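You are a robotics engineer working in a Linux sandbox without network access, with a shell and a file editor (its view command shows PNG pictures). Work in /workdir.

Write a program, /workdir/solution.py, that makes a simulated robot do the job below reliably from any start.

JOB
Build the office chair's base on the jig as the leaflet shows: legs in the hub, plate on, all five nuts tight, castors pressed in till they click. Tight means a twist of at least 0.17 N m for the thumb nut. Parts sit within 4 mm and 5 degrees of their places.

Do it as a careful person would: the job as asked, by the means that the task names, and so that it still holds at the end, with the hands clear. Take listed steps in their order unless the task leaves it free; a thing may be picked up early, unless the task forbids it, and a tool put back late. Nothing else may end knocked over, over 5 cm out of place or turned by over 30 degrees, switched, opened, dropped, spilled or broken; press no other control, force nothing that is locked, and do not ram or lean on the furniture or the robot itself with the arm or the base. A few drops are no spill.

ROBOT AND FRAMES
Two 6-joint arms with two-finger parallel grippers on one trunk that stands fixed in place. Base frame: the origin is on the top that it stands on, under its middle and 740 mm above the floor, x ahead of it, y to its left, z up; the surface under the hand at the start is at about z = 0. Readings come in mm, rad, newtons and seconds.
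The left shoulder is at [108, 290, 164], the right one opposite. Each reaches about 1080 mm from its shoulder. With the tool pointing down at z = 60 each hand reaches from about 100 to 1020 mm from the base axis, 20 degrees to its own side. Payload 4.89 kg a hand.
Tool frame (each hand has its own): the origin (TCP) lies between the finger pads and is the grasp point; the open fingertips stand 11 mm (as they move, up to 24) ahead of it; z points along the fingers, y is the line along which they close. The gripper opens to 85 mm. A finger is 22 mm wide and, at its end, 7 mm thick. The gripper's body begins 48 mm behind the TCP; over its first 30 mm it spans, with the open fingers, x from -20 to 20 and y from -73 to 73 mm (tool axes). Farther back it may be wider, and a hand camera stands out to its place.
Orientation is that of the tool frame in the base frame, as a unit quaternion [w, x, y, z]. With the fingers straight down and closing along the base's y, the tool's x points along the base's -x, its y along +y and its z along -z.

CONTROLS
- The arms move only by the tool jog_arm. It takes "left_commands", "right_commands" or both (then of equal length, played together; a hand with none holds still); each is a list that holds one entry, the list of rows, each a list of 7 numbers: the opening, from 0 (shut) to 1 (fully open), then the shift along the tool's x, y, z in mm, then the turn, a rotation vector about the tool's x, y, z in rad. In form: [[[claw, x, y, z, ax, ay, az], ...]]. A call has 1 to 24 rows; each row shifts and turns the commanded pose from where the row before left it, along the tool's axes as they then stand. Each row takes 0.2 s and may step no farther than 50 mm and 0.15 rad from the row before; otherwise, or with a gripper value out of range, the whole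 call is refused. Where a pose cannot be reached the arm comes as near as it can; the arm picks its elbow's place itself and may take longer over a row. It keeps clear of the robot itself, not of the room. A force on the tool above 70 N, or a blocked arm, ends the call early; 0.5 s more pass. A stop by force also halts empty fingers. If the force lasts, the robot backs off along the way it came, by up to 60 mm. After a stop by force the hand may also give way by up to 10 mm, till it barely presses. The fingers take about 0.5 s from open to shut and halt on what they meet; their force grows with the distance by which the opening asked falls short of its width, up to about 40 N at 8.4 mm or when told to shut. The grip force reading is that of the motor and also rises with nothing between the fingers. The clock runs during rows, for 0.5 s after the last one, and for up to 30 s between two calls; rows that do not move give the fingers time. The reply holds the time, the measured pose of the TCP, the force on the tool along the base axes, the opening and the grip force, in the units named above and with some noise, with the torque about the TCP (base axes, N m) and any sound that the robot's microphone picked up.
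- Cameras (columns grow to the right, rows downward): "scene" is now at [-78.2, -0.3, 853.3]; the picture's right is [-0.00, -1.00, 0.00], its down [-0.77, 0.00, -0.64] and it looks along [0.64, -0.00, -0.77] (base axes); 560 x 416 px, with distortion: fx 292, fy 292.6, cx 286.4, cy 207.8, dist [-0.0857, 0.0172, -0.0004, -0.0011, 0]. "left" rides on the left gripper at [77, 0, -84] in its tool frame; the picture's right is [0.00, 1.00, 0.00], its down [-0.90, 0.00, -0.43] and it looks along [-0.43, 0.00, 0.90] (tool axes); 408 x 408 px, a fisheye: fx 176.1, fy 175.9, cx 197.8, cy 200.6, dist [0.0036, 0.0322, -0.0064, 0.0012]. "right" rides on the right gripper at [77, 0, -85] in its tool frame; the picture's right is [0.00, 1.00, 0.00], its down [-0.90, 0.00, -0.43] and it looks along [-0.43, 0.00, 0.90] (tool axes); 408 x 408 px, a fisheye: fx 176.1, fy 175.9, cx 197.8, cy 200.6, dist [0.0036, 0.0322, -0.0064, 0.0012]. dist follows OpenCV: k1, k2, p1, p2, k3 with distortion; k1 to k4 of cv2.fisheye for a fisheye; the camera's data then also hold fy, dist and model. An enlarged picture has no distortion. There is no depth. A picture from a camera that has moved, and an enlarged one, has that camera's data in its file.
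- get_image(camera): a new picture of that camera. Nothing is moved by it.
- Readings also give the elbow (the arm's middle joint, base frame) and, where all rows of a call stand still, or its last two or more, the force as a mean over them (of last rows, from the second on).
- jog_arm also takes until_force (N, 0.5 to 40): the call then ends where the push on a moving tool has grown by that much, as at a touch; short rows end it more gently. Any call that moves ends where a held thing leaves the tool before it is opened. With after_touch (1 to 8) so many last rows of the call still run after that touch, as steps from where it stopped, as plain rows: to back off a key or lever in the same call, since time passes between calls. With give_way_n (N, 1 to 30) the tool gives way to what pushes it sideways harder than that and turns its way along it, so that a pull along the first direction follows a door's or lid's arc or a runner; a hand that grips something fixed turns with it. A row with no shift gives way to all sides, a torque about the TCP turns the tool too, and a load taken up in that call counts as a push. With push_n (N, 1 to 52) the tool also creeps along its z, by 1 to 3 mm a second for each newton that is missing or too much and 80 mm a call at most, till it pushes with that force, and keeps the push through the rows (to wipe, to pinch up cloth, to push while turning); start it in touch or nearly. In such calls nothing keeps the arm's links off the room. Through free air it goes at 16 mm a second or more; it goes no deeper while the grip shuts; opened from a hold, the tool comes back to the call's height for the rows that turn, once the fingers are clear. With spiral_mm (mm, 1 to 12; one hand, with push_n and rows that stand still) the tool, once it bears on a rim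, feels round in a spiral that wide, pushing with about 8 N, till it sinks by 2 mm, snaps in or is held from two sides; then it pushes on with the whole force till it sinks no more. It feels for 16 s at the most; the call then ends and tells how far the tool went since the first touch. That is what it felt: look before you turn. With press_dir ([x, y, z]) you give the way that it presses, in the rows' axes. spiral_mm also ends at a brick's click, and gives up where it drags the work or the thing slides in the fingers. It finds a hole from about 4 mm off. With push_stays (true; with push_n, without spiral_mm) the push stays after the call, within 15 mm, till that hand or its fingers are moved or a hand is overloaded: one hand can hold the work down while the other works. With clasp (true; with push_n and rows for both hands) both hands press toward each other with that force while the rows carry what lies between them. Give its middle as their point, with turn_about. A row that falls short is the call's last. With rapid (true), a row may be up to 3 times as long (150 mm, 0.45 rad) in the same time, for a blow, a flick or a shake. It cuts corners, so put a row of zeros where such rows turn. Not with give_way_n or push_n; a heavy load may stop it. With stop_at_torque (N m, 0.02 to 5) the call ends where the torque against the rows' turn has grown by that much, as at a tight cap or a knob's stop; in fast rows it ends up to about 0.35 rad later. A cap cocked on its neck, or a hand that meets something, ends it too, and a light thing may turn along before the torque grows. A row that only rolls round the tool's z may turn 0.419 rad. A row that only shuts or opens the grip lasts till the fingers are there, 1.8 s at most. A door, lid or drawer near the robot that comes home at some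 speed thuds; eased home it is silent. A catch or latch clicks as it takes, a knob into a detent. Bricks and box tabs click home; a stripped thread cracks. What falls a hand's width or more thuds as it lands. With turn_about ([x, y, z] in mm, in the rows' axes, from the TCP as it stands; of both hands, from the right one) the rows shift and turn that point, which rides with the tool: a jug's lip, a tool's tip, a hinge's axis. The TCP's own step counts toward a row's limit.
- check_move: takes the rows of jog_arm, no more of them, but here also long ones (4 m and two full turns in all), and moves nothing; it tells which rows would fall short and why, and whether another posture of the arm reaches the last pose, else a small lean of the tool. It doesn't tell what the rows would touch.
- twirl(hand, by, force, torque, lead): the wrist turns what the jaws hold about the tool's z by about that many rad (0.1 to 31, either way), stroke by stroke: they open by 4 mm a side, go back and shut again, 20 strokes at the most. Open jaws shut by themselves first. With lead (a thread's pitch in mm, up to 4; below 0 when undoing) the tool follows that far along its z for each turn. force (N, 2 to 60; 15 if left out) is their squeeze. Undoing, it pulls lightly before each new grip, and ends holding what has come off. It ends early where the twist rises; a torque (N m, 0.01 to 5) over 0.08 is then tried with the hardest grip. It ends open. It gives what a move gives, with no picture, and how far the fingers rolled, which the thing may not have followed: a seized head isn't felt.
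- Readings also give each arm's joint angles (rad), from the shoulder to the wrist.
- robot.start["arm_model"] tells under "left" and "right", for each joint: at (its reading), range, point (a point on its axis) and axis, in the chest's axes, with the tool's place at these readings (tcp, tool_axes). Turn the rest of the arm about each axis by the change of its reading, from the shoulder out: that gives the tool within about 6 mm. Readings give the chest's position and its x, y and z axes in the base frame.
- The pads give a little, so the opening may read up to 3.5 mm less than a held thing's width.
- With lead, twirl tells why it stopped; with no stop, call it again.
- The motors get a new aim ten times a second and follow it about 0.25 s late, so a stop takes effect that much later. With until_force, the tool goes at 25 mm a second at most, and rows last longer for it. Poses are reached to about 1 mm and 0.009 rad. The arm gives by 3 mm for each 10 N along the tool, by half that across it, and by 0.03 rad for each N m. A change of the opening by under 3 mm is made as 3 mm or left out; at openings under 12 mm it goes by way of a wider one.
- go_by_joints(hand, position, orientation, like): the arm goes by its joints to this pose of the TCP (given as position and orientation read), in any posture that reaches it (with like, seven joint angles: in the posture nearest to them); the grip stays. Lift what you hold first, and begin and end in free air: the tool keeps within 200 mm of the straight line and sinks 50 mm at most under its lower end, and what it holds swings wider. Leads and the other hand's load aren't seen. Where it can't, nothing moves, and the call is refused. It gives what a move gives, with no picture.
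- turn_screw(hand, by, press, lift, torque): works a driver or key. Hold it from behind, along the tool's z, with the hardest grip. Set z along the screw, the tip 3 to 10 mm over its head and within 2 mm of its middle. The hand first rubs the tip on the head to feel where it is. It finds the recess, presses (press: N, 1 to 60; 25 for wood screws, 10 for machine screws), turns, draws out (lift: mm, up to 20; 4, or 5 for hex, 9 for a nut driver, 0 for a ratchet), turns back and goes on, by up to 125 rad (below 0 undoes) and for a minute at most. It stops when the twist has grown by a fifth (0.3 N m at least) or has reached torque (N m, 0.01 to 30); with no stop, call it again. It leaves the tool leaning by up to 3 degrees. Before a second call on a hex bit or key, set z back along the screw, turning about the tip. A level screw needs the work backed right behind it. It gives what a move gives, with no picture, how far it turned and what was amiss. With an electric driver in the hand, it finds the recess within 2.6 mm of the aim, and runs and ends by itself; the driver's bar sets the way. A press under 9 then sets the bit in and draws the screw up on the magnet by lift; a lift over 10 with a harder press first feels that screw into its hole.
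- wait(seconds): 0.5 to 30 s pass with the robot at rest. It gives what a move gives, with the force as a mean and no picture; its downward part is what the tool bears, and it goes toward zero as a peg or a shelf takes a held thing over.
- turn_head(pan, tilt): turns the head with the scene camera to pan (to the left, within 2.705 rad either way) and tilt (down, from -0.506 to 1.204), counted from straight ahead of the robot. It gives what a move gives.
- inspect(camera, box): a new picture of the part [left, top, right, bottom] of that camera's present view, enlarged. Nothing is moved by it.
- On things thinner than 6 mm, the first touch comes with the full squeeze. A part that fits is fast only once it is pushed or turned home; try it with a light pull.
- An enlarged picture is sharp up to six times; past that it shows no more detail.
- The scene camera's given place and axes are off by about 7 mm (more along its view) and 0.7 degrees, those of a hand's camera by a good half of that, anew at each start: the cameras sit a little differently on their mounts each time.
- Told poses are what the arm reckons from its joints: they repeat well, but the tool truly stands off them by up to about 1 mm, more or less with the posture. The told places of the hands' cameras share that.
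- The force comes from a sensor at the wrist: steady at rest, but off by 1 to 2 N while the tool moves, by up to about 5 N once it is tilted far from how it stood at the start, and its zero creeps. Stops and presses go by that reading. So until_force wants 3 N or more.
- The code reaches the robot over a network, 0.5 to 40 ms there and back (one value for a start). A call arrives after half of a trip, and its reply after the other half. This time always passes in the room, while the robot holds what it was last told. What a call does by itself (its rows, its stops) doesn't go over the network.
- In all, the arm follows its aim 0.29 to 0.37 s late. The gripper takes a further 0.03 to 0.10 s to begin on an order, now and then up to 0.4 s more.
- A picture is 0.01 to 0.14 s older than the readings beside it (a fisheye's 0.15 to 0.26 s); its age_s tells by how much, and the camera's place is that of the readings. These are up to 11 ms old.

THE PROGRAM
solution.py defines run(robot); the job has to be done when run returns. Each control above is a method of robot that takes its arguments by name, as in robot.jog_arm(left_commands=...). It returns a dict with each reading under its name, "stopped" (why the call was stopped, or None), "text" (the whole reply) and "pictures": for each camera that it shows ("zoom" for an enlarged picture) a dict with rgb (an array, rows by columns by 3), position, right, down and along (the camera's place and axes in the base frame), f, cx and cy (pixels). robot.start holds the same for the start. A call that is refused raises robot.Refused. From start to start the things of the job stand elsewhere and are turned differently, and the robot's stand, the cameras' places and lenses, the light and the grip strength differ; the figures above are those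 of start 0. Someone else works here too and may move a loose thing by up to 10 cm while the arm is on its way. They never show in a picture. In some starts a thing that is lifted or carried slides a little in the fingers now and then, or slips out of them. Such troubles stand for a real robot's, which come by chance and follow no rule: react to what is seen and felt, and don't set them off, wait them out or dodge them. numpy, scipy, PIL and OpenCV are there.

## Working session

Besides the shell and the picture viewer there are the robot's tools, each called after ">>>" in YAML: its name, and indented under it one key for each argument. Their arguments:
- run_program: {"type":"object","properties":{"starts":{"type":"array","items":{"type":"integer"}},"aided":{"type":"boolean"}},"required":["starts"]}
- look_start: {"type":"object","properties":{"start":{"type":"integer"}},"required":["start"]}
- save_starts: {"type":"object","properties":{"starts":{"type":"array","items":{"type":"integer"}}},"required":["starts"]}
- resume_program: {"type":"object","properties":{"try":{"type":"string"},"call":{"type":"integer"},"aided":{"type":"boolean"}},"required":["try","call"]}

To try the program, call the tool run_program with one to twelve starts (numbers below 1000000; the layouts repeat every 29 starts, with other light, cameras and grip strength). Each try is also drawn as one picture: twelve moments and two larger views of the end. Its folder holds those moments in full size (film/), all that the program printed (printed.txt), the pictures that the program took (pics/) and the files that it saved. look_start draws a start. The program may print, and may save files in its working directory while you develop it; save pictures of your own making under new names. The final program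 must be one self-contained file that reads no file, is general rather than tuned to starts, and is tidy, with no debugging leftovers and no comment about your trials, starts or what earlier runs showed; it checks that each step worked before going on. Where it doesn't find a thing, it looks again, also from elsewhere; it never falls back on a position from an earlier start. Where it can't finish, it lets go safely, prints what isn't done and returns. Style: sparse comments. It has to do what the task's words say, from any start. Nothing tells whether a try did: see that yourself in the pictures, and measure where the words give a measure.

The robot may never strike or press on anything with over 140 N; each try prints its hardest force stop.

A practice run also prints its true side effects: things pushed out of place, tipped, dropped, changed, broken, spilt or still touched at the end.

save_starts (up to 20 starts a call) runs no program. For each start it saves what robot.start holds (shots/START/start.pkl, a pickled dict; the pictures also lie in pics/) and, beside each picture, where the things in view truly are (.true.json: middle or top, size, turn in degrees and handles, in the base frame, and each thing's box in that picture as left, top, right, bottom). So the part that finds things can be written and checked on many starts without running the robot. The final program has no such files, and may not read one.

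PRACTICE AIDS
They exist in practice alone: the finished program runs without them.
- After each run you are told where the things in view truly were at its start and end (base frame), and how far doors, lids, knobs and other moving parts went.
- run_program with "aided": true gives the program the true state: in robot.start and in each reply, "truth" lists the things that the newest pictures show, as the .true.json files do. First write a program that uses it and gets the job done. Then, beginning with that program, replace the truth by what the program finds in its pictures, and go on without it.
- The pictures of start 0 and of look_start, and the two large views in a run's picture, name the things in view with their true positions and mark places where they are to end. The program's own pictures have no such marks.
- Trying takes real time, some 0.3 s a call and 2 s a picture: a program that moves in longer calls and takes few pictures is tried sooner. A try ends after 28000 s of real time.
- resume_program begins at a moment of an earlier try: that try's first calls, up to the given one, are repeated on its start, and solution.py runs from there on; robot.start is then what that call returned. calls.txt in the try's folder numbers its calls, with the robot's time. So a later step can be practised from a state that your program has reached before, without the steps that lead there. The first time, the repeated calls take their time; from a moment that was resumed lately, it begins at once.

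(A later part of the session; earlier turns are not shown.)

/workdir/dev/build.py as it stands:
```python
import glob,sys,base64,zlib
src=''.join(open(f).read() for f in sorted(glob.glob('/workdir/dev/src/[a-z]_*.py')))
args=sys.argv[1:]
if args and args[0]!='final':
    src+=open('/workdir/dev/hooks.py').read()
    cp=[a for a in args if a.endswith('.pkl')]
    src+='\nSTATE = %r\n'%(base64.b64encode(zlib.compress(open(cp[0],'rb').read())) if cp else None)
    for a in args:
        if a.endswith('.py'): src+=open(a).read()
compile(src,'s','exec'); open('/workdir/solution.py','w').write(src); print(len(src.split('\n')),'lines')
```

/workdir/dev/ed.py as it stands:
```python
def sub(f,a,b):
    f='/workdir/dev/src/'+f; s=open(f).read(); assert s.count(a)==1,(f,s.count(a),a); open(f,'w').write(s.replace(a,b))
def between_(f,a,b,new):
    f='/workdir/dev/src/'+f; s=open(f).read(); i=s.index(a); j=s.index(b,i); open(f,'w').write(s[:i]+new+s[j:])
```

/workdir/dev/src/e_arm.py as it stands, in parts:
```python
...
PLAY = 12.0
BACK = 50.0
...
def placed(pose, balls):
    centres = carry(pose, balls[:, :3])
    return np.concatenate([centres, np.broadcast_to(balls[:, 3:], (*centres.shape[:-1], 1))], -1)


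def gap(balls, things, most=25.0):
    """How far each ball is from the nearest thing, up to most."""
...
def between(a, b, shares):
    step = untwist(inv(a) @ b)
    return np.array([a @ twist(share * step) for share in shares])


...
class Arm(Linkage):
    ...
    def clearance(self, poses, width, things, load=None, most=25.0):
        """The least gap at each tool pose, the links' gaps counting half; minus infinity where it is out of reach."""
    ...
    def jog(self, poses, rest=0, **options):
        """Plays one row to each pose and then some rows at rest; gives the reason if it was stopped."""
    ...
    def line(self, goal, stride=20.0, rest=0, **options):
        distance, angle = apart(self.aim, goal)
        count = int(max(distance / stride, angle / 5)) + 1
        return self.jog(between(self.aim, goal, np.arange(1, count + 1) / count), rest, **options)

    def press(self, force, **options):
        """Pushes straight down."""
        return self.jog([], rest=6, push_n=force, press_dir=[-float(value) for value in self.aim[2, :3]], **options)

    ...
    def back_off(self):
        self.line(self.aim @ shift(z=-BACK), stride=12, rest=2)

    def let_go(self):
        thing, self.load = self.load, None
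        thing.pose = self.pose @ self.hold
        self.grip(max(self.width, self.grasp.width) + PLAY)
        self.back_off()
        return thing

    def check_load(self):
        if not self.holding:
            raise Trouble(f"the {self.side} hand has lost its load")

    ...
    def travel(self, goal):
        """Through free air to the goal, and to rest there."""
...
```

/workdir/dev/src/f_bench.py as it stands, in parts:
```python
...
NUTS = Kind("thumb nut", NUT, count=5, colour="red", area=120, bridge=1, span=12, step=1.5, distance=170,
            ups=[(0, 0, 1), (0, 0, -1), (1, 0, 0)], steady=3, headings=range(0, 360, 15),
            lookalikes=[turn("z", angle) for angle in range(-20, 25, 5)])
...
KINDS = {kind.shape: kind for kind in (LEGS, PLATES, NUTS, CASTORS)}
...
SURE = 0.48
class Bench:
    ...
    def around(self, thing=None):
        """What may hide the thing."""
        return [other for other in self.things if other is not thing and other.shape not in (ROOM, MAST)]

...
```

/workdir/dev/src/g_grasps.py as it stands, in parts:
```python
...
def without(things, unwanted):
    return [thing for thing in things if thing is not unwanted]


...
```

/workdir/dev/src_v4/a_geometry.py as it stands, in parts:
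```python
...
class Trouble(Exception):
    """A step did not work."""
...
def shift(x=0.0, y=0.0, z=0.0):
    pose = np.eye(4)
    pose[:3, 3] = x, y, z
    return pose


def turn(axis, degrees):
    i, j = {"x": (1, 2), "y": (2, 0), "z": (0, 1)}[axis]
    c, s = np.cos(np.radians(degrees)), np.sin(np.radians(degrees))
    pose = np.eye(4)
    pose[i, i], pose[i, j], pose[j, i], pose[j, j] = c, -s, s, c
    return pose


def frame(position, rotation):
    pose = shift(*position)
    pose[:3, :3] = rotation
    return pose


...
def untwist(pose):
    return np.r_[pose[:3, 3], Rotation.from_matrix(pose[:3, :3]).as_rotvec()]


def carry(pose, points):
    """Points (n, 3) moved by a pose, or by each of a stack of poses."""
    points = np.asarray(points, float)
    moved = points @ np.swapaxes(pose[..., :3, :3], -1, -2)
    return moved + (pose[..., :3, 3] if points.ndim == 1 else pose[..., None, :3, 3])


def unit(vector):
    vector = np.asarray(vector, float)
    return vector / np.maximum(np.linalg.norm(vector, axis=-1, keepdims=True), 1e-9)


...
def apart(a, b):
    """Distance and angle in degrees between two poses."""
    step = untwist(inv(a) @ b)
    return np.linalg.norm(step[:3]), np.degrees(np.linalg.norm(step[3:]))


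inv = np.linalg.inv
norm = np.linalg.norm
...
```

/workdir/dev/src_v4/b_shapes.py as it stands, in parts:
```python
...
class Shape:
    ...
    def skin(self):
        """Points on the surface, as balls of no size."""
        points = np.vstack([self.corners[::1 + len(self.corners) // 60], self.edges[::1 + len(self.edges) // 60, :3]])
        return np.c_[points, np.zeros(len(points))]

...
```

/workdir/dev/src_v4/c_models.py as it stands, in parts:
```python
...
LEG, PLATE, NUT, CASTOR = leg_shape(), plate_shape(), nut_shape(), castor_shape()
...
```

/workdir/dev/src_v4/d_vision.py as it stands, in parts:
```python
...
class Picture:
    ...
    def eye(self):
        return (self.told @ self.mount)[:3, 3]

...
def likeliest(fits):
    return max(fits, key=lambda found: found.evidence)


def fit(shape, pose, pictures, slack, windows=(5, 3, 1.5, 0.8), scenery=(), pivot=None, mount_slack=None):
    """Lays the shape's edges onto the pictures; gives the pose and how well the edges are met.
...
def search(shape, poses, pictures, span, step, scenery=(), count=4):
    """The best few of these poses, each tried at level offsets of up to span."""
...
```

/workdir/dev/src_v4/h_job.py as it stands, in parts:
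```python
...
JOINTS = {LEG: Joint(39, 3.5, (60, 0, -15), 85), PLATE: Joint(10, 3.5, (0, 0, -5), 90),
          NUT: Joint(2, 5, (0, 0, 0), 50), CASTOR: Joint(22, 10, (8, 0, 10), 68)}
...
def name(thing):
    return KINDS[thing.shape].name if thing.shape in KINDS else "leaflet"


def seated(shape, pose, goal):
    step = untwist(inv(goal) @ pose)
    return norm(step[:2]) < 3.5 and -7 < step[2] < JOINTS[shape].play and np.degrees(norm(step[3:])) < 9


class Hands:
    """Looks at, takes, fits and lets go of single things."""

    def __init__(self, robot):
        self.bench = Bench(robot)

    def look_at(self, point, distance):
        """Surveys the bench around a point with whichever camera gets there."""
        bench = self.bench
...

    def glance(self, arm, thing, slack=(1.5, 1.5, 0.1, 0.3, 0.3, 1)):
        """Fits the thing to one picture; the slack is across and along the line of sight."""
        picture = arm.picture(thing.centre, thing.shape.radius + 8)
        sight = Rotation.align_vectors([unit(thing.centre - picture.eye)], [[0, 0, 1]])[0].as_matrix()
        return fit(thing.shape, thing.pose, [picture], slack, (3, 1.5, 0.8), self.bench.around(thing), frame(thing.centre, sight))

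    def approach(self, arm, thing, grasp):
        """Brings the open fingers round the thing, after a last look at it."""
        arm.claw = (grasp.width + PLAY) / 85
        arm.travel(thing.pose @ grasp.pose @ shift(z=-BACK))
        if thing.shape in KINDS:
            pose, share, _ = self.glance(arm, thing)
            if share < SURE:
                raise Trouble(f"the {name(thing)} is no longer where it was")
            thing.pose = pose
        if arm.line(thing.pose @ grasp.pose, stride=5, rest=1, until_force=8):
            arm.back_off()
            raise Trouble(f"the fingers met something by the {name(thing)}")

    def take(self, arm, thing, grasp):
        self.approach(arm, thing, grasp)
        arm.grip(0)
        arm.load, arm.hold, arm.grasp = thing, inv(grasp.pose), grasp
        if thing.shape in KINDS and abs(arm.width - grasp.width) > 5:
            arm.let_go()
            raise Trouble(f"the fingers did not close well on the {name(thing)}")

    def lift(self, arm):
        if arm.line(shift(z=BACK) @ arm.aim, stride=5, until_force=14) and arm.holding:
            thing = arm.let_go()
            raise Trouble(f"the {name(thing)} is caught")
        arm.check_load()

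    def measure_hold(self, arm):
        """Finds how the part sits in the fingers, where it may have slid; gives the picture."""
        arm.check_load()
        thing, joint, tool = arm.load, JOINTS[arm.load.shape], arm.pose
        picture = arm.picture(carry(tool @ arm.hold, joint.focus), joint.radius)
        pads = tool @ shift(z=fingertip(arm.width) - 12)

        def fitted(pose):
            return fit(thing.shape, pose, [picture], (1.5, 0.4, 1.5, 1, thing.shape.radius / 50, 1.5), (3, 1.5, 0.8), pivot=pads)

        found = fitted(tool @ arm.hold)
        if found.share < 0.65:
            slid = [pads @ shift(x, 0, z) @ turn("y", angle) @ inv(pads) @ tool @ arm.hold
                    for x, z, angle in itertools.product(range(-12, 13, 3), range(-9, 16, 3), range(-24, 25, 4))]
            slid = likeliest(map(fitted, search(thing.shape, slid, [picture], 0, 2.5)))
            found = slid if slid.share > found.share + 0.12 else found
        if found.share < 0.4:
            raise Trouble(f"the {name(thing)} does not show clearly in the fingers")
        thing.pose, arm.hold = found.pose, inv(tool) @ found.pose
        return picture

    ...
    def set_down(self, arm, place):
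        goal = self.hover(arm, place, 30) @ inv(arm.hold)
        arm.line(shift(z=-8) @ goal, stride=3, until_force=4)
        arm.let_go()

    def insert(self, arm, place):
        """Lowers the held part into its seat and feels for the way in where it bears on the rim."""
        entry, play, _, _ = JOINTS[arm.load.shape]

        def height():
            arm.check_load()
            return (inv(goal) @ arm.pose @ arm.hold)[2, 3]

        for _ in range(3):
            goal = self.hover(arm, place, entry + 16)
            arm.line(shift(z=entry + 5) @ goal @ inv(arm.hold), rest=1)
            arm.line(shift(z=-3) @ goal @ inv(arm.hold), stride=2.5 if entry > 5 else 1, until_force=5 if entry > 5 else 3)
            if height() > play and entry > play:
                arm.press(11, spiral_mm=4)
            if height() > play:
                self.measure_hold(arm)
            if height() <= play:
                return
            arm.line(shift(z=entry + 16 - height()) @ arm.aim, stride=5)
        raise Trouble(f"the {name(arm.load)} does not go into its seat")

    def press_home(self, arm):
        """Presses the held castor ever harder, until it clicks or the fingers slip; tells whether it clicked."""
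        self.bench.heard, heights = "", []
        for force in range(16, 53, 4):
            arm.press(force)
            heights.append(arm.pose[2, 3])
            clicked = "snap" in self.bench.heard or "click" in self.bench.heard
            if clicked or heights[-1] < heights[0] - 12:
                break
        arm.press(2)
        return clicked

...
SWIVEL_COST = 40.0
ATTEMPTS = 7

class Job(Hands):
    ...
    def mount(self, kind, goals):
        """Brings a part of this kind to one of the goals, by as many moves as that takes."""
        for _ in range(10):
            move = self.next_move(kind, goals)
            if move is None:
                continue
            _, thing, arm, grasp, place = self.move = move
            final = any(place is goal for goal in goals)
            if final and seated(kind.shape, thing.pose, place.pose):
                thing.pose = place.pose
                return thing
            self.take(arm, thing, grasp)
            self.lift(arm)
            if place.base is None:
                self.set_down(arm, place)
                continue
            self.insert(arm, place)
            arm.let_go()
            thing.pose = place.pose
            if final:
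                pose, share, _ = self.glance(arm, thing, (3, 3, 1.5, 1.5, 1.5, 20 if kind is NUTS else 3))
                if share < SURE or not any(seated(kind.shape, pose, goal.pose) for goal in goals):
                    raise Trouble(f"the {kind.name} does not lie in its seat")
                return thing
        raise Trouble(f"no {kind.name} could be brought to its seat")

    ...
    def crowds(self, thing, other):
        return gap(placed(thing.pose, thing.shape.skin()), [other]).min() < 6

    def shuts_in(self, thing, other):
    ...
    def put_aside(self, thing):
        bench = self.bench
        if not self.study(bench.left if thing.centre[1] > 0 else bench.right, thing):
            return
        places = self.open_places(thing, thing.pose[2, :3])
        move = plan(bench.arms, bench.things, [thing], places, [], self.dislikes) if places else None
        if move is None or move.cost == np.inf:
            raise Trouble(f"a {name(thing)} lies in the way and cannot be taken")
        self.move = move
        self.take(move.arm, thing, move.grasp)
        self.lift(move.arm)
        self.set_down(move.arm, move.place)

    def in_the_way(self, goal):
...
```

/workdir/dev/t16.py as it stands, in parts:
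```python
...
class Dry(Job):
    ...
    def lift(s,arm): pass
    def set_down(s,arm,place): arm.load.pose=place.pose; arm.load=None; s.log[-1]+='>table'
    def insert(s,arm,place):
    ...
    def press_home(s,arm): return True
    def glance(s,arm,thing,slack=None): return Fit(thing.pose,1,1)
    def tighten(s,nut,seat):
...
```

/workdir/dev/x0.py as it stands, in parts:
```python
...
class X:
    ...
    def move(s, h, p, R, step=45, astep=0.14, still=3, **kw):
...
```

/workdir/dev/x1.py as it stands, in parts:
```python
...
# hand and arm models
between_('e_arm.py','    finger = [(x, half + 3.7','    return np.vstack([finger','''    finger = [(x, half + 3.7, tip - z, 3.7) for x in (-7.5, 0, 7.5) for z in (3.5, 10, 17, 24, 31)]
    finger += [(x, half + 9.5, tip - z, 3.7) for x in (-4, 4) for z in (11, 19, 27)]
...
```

```bash
cd /workdir/dev; cat > x2.py <<'EOF'
from ed import *
H='h_job.py'
between_(H,'def seated(shape, pose, goal):','class Hands:','''def seated(shape, pose, goal):
    step, play = untwist(inv(goal) @ pose), JOINTS[shape].play
    return norm(step[:2]) < play and -7 < step[2] < play and np.degrees(norm(step[3:])) < 5 + 200 / shape.radius


''')
between_(H,'    def glance(self','    def take(self','''    def glance(self, arm, thing, slack=(1.5, 1.5, 0.1, 0.3, 0.3, 1)):
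        """Measures the thing in one picture, with this slack across and along the line of sight; tells whether it is there."""
        picture, scenery = arm.picture(thing.centre, thing.shape.radius + 12), self.bench.around(thing)
        sight = frame(thing.centre, Rotation.align_vectors([unit(thing.centre - picture.eye)], [[0, 0, 1]])[0].as_matrix())
        found = fit(thing.shape, thing.pose, [picture], slack, (3, 1.5, 0.8), scenery, sight)
        if found.share < 0.6:
            found = likeliest([found] + [fit(thing.shape, thing.pose @ turn("z", angle), [picture], np.maximum(slack, (4, 4, 1, 2, 2, 5)),
                                             (7, 5, 3, 1.5, 0.8), scenery, sight) for angle in (0, -15, 15)[:3 if thing.shape is NUT else 1]])
        if found.share >= SURE:
            thing.pose = found.pose
        return found.share >= SURE

    def approach(self, arm, thing, grasp):
        """Brings the open fingers round the thing, after a last look at where it is."""
        arm.claw, tool = (grasp.width + PLAY) / 85, thing.pose @ grasp.pose
        arm.travel(tool @ shift(z=-BACK))
        if thing.shape in KINDS and not self.glance(arm, thing):
            raise Trouble(f"the {name(thing)} is no longer where it was")
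        if arm.line(frame((thing.pose @ grasp.pose)[:3, 3], tool[:3, :3]), stride=5, rest=1, until_force=8):
            arm.back_off()
            raise Trouble(f"the fingers met something by the {name(thing)}")

''')
between_(H,'    def lift(self','    def measure_hold(self','''    def lift(self, arm):
        """Raises the load, after drawing it out from under whatever overhangs it."""
        things, load = without(self.bench.things, arm.load), placed(arm.hold, arm.load.shape.skin())
        start = shift(z=3) @ arm.aim
        asides = [turn("z", angle) @ shift(way) @ turn("z", -angle) for way in (15, 30, 50) for angle in range(0, 360, 30)]
        ways = [[*between(start, aside @ start, np.linspace(0, 1, 6)), *(shift(z=z) @ aside @ start for z in np.linspace(7, BACK - 3, 6))]
                for aside in [np.eye(4), *asides]]
        way = next((way for way in ways if arm.clearance(np.array(way), arm.width, things, load, most=5.0).min() > -2), ways[0])
        if (way is not ways[0] and arm.jog(way[:6], until_force=14) or arm.line(way[-1], stride=5, until_force=14)) and arm.holding:
            thing = arm.let_go()
            raise Trouble(f"the {name(thing)} is caught")
        arm.check_load()

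''')
between_(H,'        def fitted(pose):','        if found.share < 0.4:','''        def fitted(pose, turns):
            return fit(thing.shape, pose, [picture], (1.5, 0.8, 1.5, *turns), (3, 1.5, 0.8), pivot=pads)

        found = fitted(tool @ arm.hold, (1, thing.shape.radius / 50, 1.5))
        if found.share < 0.65:
            slid = [pads @ shift(x, 0, z) @ turn("y", angle) @ inv(pads) @ tool @ arm.hold
                    for x, z, angle in itertools.product(range(-18, 19, 3), range(-9, 25, 3), range(-24, 25, 4))]
            slid = likeliest(fitted(pose, (3, 4, 3)) for pose in search(thing.shape, slid, [picture], 0, 2.5))
            found = slid if slid.share > found.share + 0.12 else found
''')
sub(H,'''            if height() > play and entry > play:
                arm.press(11, spiral_mm=4)
''','''            if arm.load.shape is NUT:
                self.start_thread(arm)
            elif height() > play:
                arm.press(11, spiral_mm=4)
''')
sub(H,'''    def press_home(self, arm):''','''    def start_thread(self, arm):
        """Turns the held nut back and forth under a light push, which centres it on the stud and catches the thread."""
        nut, things = arm.aim @ arm.hold, without(self.bench.things, arm.load)
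        for pace in (6, 4, 2):
            poses = np.array([nut @ turn("z", pace * k) @ inv(arm.hold) for k in (1, 2, 1, 0, -1, -2, -3)])
            if arm.clearance(np.vstack([poses, poses[-1:] @ shift(z=-BACK / 2)]), arm.width + PLAY, things).min() > 0:
                break
        arm.press(6, poses)

    def press_home(self, arm):''')
sub('e_arm.py','''    def press(self, force, **options):
        """Pushes straight down."""
        return self.jog([], rest=6, push_n=force,''','''    def press(self, force, poses=(), **options):
        """Pushes straight down, at rest or on the way through some poses."""
        return self.jog(poses, rest=0 if len(poses) else 6, push_n=force,''')
between_(H,'''            if final and seated(kind.shape, thing.pose, place.pose):''','''        raise Trouble(f"no {kind.name} could''','''            if not (final and seated(kind.shape, thing.pose, place.pose)):
                self.carry_to(arm, thing, grasp, place)
                if not final:
                    continue
                seen = self.glance(arm, thing, (3, 3, 1.5, 1.5, 1.5, 20 if kind is NUTS else 3))
                place = min(goals, key=lambda goal: apart(goal.pose, thing.pose)[1])
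                if not (seen and seated(kind.shape, thing.pose, place.pose)):
                    raise Trouble(f"the {kind.name} does not lie in its seat")
            thing.pose = shift(*(thing.centre - carry(place.pose, thing.shape.centre))) @ place.pose
            return thing
''')
sub(H,'''    def start_thread(self, arm):''','''    def carry_to(self, arm, thing, grasp, place):
        self.take(arm, thing, grasp)
        self.lift(arm)
        if place.base is None:
            self.set_down(arm, place)
        else:
            self.insert(arm, place)
        arm.let_go()

    def start_thread(self, arm):''')
sub(H,'''        arm.line(shift(z=-8) @ goal, stride=3, until_force=4)
        arm.let_go()
''','''        arm.line(shift(z=-8) @ goal, stride=3, until_force=4)
''')
sub(H,'''        self.take(move.arm, thing, move.grasp)
        self.lift(move.arm)
        self.set_down(move.arm, move.place)
''','''        self.carry_to(move.arm, thing, move.grasp, move.place)
''')
sub(H,'''        return gap(placed(thing.pose, thing.shape.skin()), [other]).min() < 6
''','''        """Whether the thing is in the other's way or under it."""
        return min(gap(placed(shift(z=z) @ thing.pose, thing.shape.skin()), [other]).min() for z in (0, 15, 30, 45)) < 6
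''')
sub(H,'ATTEMPTS = 7','ATTEMPTS = 12')
EOF
python3 x2.py
sed -i 's/    def glance(s,arm,thing,slack=None): return Fit(thing.pose,1,1)/    def glance(s,arm,thing,slack=None): return True/; s/    def set_down(s,arm,place): arm.load.pose=place.pose; arm.load=None;/    def set_down(s,arm,place): arm.load.pose=place.pose;/; s/        if place.cost: s.log\[-1\]+=.(SWIVEL)./&\n        arm.load.pose=place.pose/' t16.py
grep -n "def insert" -A3 t16.py
grep -n "lost its load" -B12 ../runs/023_start6/log.txt | cut -c1-200 | head -40
(python3 t16.py 0 1 2 3 4 5 6 7 8 > o1.txt 2>&1 &); timeout 560 python3 t16.py 9 10 11 12 13 14 15 16 17 > o2.txt 2>&1; cat o1.txt o2.txt
```

```text
15:    def insert(s,arm,place):
16-        if place.cost: s.log[-1]+='(SWIVEL)'
17-        arm.load.pose=place.pose
18-    def press_home(s,arm): return True
249-== castor 1 call 345 t=1374.5 real 1780 missing [0, 0, 0, 0]
250-  make_room #345 cost 48.8
251-  slide_leaflet #345 
252-  take #345 right leaflet at [416.2 -30.5 131.6] 
253-   -> width 3.2
254-    find_leaflet leaflet [358, 361] [ 0.5  6.1 -0.1  0.3  0.1  0.4] 0.37 -23 [ 505.9 -156.7   -0.2] ypr [-2.7  0.1  0.3]
255-    study castor [364, 366] [-0.5 -0.6 -0.7 -0.2 -0.9 -0.3] 0.79 138 | est-true [ 1.  -0.   0.8] yaw 136.0 tilt 90
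256-    recognise castor [364, 366] -> [457.9 368.3  24.9] ypr [135.5   0.3  90. ] 0.76 128 | est-true [ 0.9 -0.1  0.8] yaw 136.0 tilt 90 3.7s
257-  take #366 left castor at [457.  396.   24.8] cost 13.8 w 57 g [20.  4. 36.] ypr [ 90.  30. 180.] to seat [844.2 236.   82.7] ypr [71.9  0.   0. ]
258-    glance castor [368] [-0.3  0.4 -0.   0.1  0.2  0.2] 0.86 95 | est-true [0.7 0.3 0.8] yaw 136.0 tilt 90
259-   -> width 57.7
260-    #371 t=1445.2 jog_arm {'until_force': 14} p=[468.9, 409.0, 78.8] F=[0.8, 1.6, 1.1] w=3.2 g=4.2 ['hardest press of base, trunk or arm so far: 39 N', 'stopped in row 11 (left hand): the held thi
261:castor 1: the left hand has lost its load
{'leg': 55, 'clamp plate': 180, 'thumb nut': 240, 'castor': 270, 'leaflet': 54}
0 [665.  95.] Lle1 | Rle0 | Rle6 | Rle2 | Rle0 | Lcl1 | Lth0 | Lth0 | Lth0 | Lth0 | Lth2 | LEAF0,-80[l2] Lca4 Lca2 | Lca4 Rca0 | Lca17>table Lca6 Lca0 | Lca10 Lca0 Lca0 | Lca17>table Lca10 Lca0 Lca0 | LEAF0,0[l2] 33s
1 [615. -55.] Rle0 | Rle1 | LEAF0,120[r5] Rle0 | Rle2 | Rle0 | Lcl0 | Lth0 | Lth0 | Lth0 | Lth0 | Lca4>table Lth0 | Lca6 Lca16 | Lca10 Rca0 Rca0 | Lca10 Lca0 Lca0 | Lca12 Rca1 Rca1 | Lca11>table Lca4 Rca0 | LEAF0,0[r5] 27s
2 [615.  45.] Rle0 | Rle0 | Rle0 | Rle2 | Rle0 | Lcl0 | Lth0 | Lth0 | Lth0 | Lth0 | Lth1 | Lca6 Lca1 | Lca10 Rca0 Rca0 | Lca6 Lca0 | Lca12 Lca0 Lca0 | Lca13>table Lca4 Lca1 | 22s
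3 [665.  45.] Rle0 | Rle0 | Rle0 | Rle2 | Rle0 | Lcl0 | Lth0 | Lth0 | Lth0 | Lth1 | Lth6 | LEAF0,-40[l3] Lca11>table Lca4 Lca17 | Lca10 Rca0 Rca0 | Lca11 Lca0 Lca0 | Rca12 Lca0 Lca0 | Lca14>table Lca4 Lca1 | LEAF0,0[l3] 33s
4 [715.  -5.] Rle0 | Rle0 | Rle0 | Rle2 | Rle0 | Lcl0 | Lth0 | Lth0 | Lth0 | Lth1 | Lth2 | LEAF0,-160[l1] Lca12 Lca3 Lca3 | Lca10 Rca0 Rca0 | Lca20>table Lca10 Lca0 Lca0 | Lca14>table Rca5 Lca0 | Lca12>table Lca4 Rca0 | LEAF0,0[l1] 50s
5 [665. -55.] Rle0 | Rle0 | Rle0 | Rle2 | Rle1 | Lcl0 | Lth0 | Lth0 | Lth0 | Lth0 | Lth0 | LEAF0,-80[r1] Lca11 Lca1 Lca1 | Lca10 Rca0 Rca0 | Lca13>table Lca4 Lca0 | Lca10 Rca1 Rca1 | Lca5 Rca0 | LEAF0,0[r1] 37s
6 [765.  -5.] Lca2>table Rle4 | Rle0 | Lth0>table LEAF0,160[l1] Rle0 | Rle2 | Rle0 | Lcl2 | Lth0 | Lth0 | Lth1 | Lth0 | Lth0 | LEAF0,-160[r2] Lca13 Lca4 Lca4 | Lca10 Rca0 Rca0 | Lca6 Lca0 | Lca10 Lca0 Lca0 | Lca5 Rca0 | LEAF0,0[r1] 40s
{'leg': 55, 'clamp plate': 180, 'thumb nut': 240, 'castor': 270, 'leaflet': 54}
9 [715.  45.] Lca4>table Rle0 | Rle0 | Rle1 | Rle2 | Rle0 | Lcl0 | Lth0 | Lth0 | Lth0 | Lth0 | Lth0 | LEAF0,-120[l1] Lca11 Lca2 Lca2 | Lca10 Rca0 Rca0 | Lca7 Lca0 | Lca12 Lca0 Lca0 | Lca13>table Lca4 Rca0 | LEAF0,0[l1] 37s
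10 [665.  45.] Lca9>table Rle0 | Rle0 | Rle0 | Rle2 | Rle0 | Lcl10 | Lth0 | Lth0 | Lth0 | Lth0 | Lth0 | Rca3 Rca2 | Lca1 Rca0 | Lca11>table Lca4 Lca0 | Lca14 Lca0 Lca0 | Lca12>table Lca4 Lca1 | 22s
11 [665.  45.] Rle0 | Rle0 | Rle1 | Rle2 | Rle0 | Lcl0 | Lth0 | Lth0 | Lth0 | Lth0 | Lth0 | LEAF0,40[l1] Rca3 Rca3 | Lca10 Rca0 Rca0 | Lca11 Lca0 Lca0 | Lca12>table Lca5 Lca0 | LEAF0,0[l1] Lca7 Lca1 | 27s
12 [ 715. -105.] Lca4>table Rle0 | Rle0 | Rle0 | Rle1 | Rle0 | Lcl0 | Lth0 | Lth0 | Lth1 | Lth0 | Lth0 | Lca12 Rca3 Rca3 | Lca10 Rca0 Rca0 | Lca12 Lca0 Lca0 | Lca13 Rca0 Rca0 | Lca11>table Lca4 Rca0 | 25s
13 [ 615. -105.] Rle2 | Rle3 | LEAF0,-200[l3] Rle2 | Rle7 | Lth0>table Lth0>table LEAF0,80[l3] Rle0 | Lcl0 | Lth0 | Lth0 | Lth0 | Lth0 | Lth0 | LEAF0,0[r3] Lca4 Lca14 | Rca11 Rca0 Rca0 | Lca11 Lca0 | Lca12 Rca0 Rca0 | Lca12>table Lca4 Rca0 | 32s
14 [665.  45.] Rle0 | Rle0 | Rle1 | Rle2 | Rle0 | Lcl0 | Lth0 | Lth0 | Lth0 | Lth0 | Lth1 | LEAF0,-40[l2] Lca4 Lca14 | Lca10 Rca0 Rca0 | Lca4 Lca0 | Lca10 Lca0 Lca0 | Lca15>table Lca5 Lca1 | LEAF0,0[l2] 25s
15 [615.  -5.] Lca4>table Rle0 | Rle0 | Rle0 | Rle2 | Rle0 | Lcl0 | Lth0 | Lth0 | Lth1 | Lth1 | Lth2 | Lca4 Lca3 | Lca10 Rca0 Rca0 | Lca6 Lca0 | Rca14>table Rca4 Lca0 | Lca11>table Lca4 Rca0 | 24s
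16 [665.  -5.] Rle0 | Lca2>table Rle0 | Rle0 | Rle2 | Rle0 | Lcl0 | Lth0 | Lth0 | Lth0 | Lth0 | Lth0 | LEAF0,-40[l3] Lca4 Lca15 | Lca10 Rca0 Rca0 | Lca10 Lca0 Lca0 | Lca11>table Lca4 Lca0 | Lca12>table Lca4 Rca0 | LEAF0,0[l3] 28s
17 [715.  45.] Rle1 | Rle0 | Rle2 | Rle2 | Rle0 | Lcl0 | Lth0 | Lth0 | Lth0 | Lth1 | Lth1 | LEAF0,-80[l1] Lca1 Lca1 | Lca6 Rca0 Rca0 | Lca14 Lca0 Lca0 | Lca11 Lca0 Lca0 | Lca11>table Lca4 Rca0 | LEAF0,0[l1] 25s
```

```bash
cd /workdir/dev; cat o1.txt | tail -2; cp -r src src_v5; python3 build.py dev
```

```text
7 [765.  -5.] Rle4 | Rle0 | Lth0>table LEAF0,120[l1] Rle0 | Rle2 | Rle0 | Lcl2 | Lth0 | Lth0 | Lth1 | Lth0 | Lth1 | LEAF0,-160[r1] Lca13 Lca4 Lca4 | Lca10 Rca0 Rca0 | Lca6 Lca0 | Lca19>table Lca10 Lca0 Lca0 | Lca14>table Lca4 Rca0 | LEAF0,0[r1] 27s
8 [665. -55.] Rle0 | Lth3>table Rle0 | Rle0 | Rle2 | Rle6 | Lcl0 | Lth0 | Lth0 | Lth0 | Lth0 | Lth4 | LEAF0,-40[r1] Lca11 Lca2 Lca2 | Lca10 Rca0 Rca0 | Lca10 Lca0 Lca0 | Lca12>table Lca4 Rca1 | Lca11>table Lca4 Rca0 | LEAF0,0[r1] 21s
1774 lines
```

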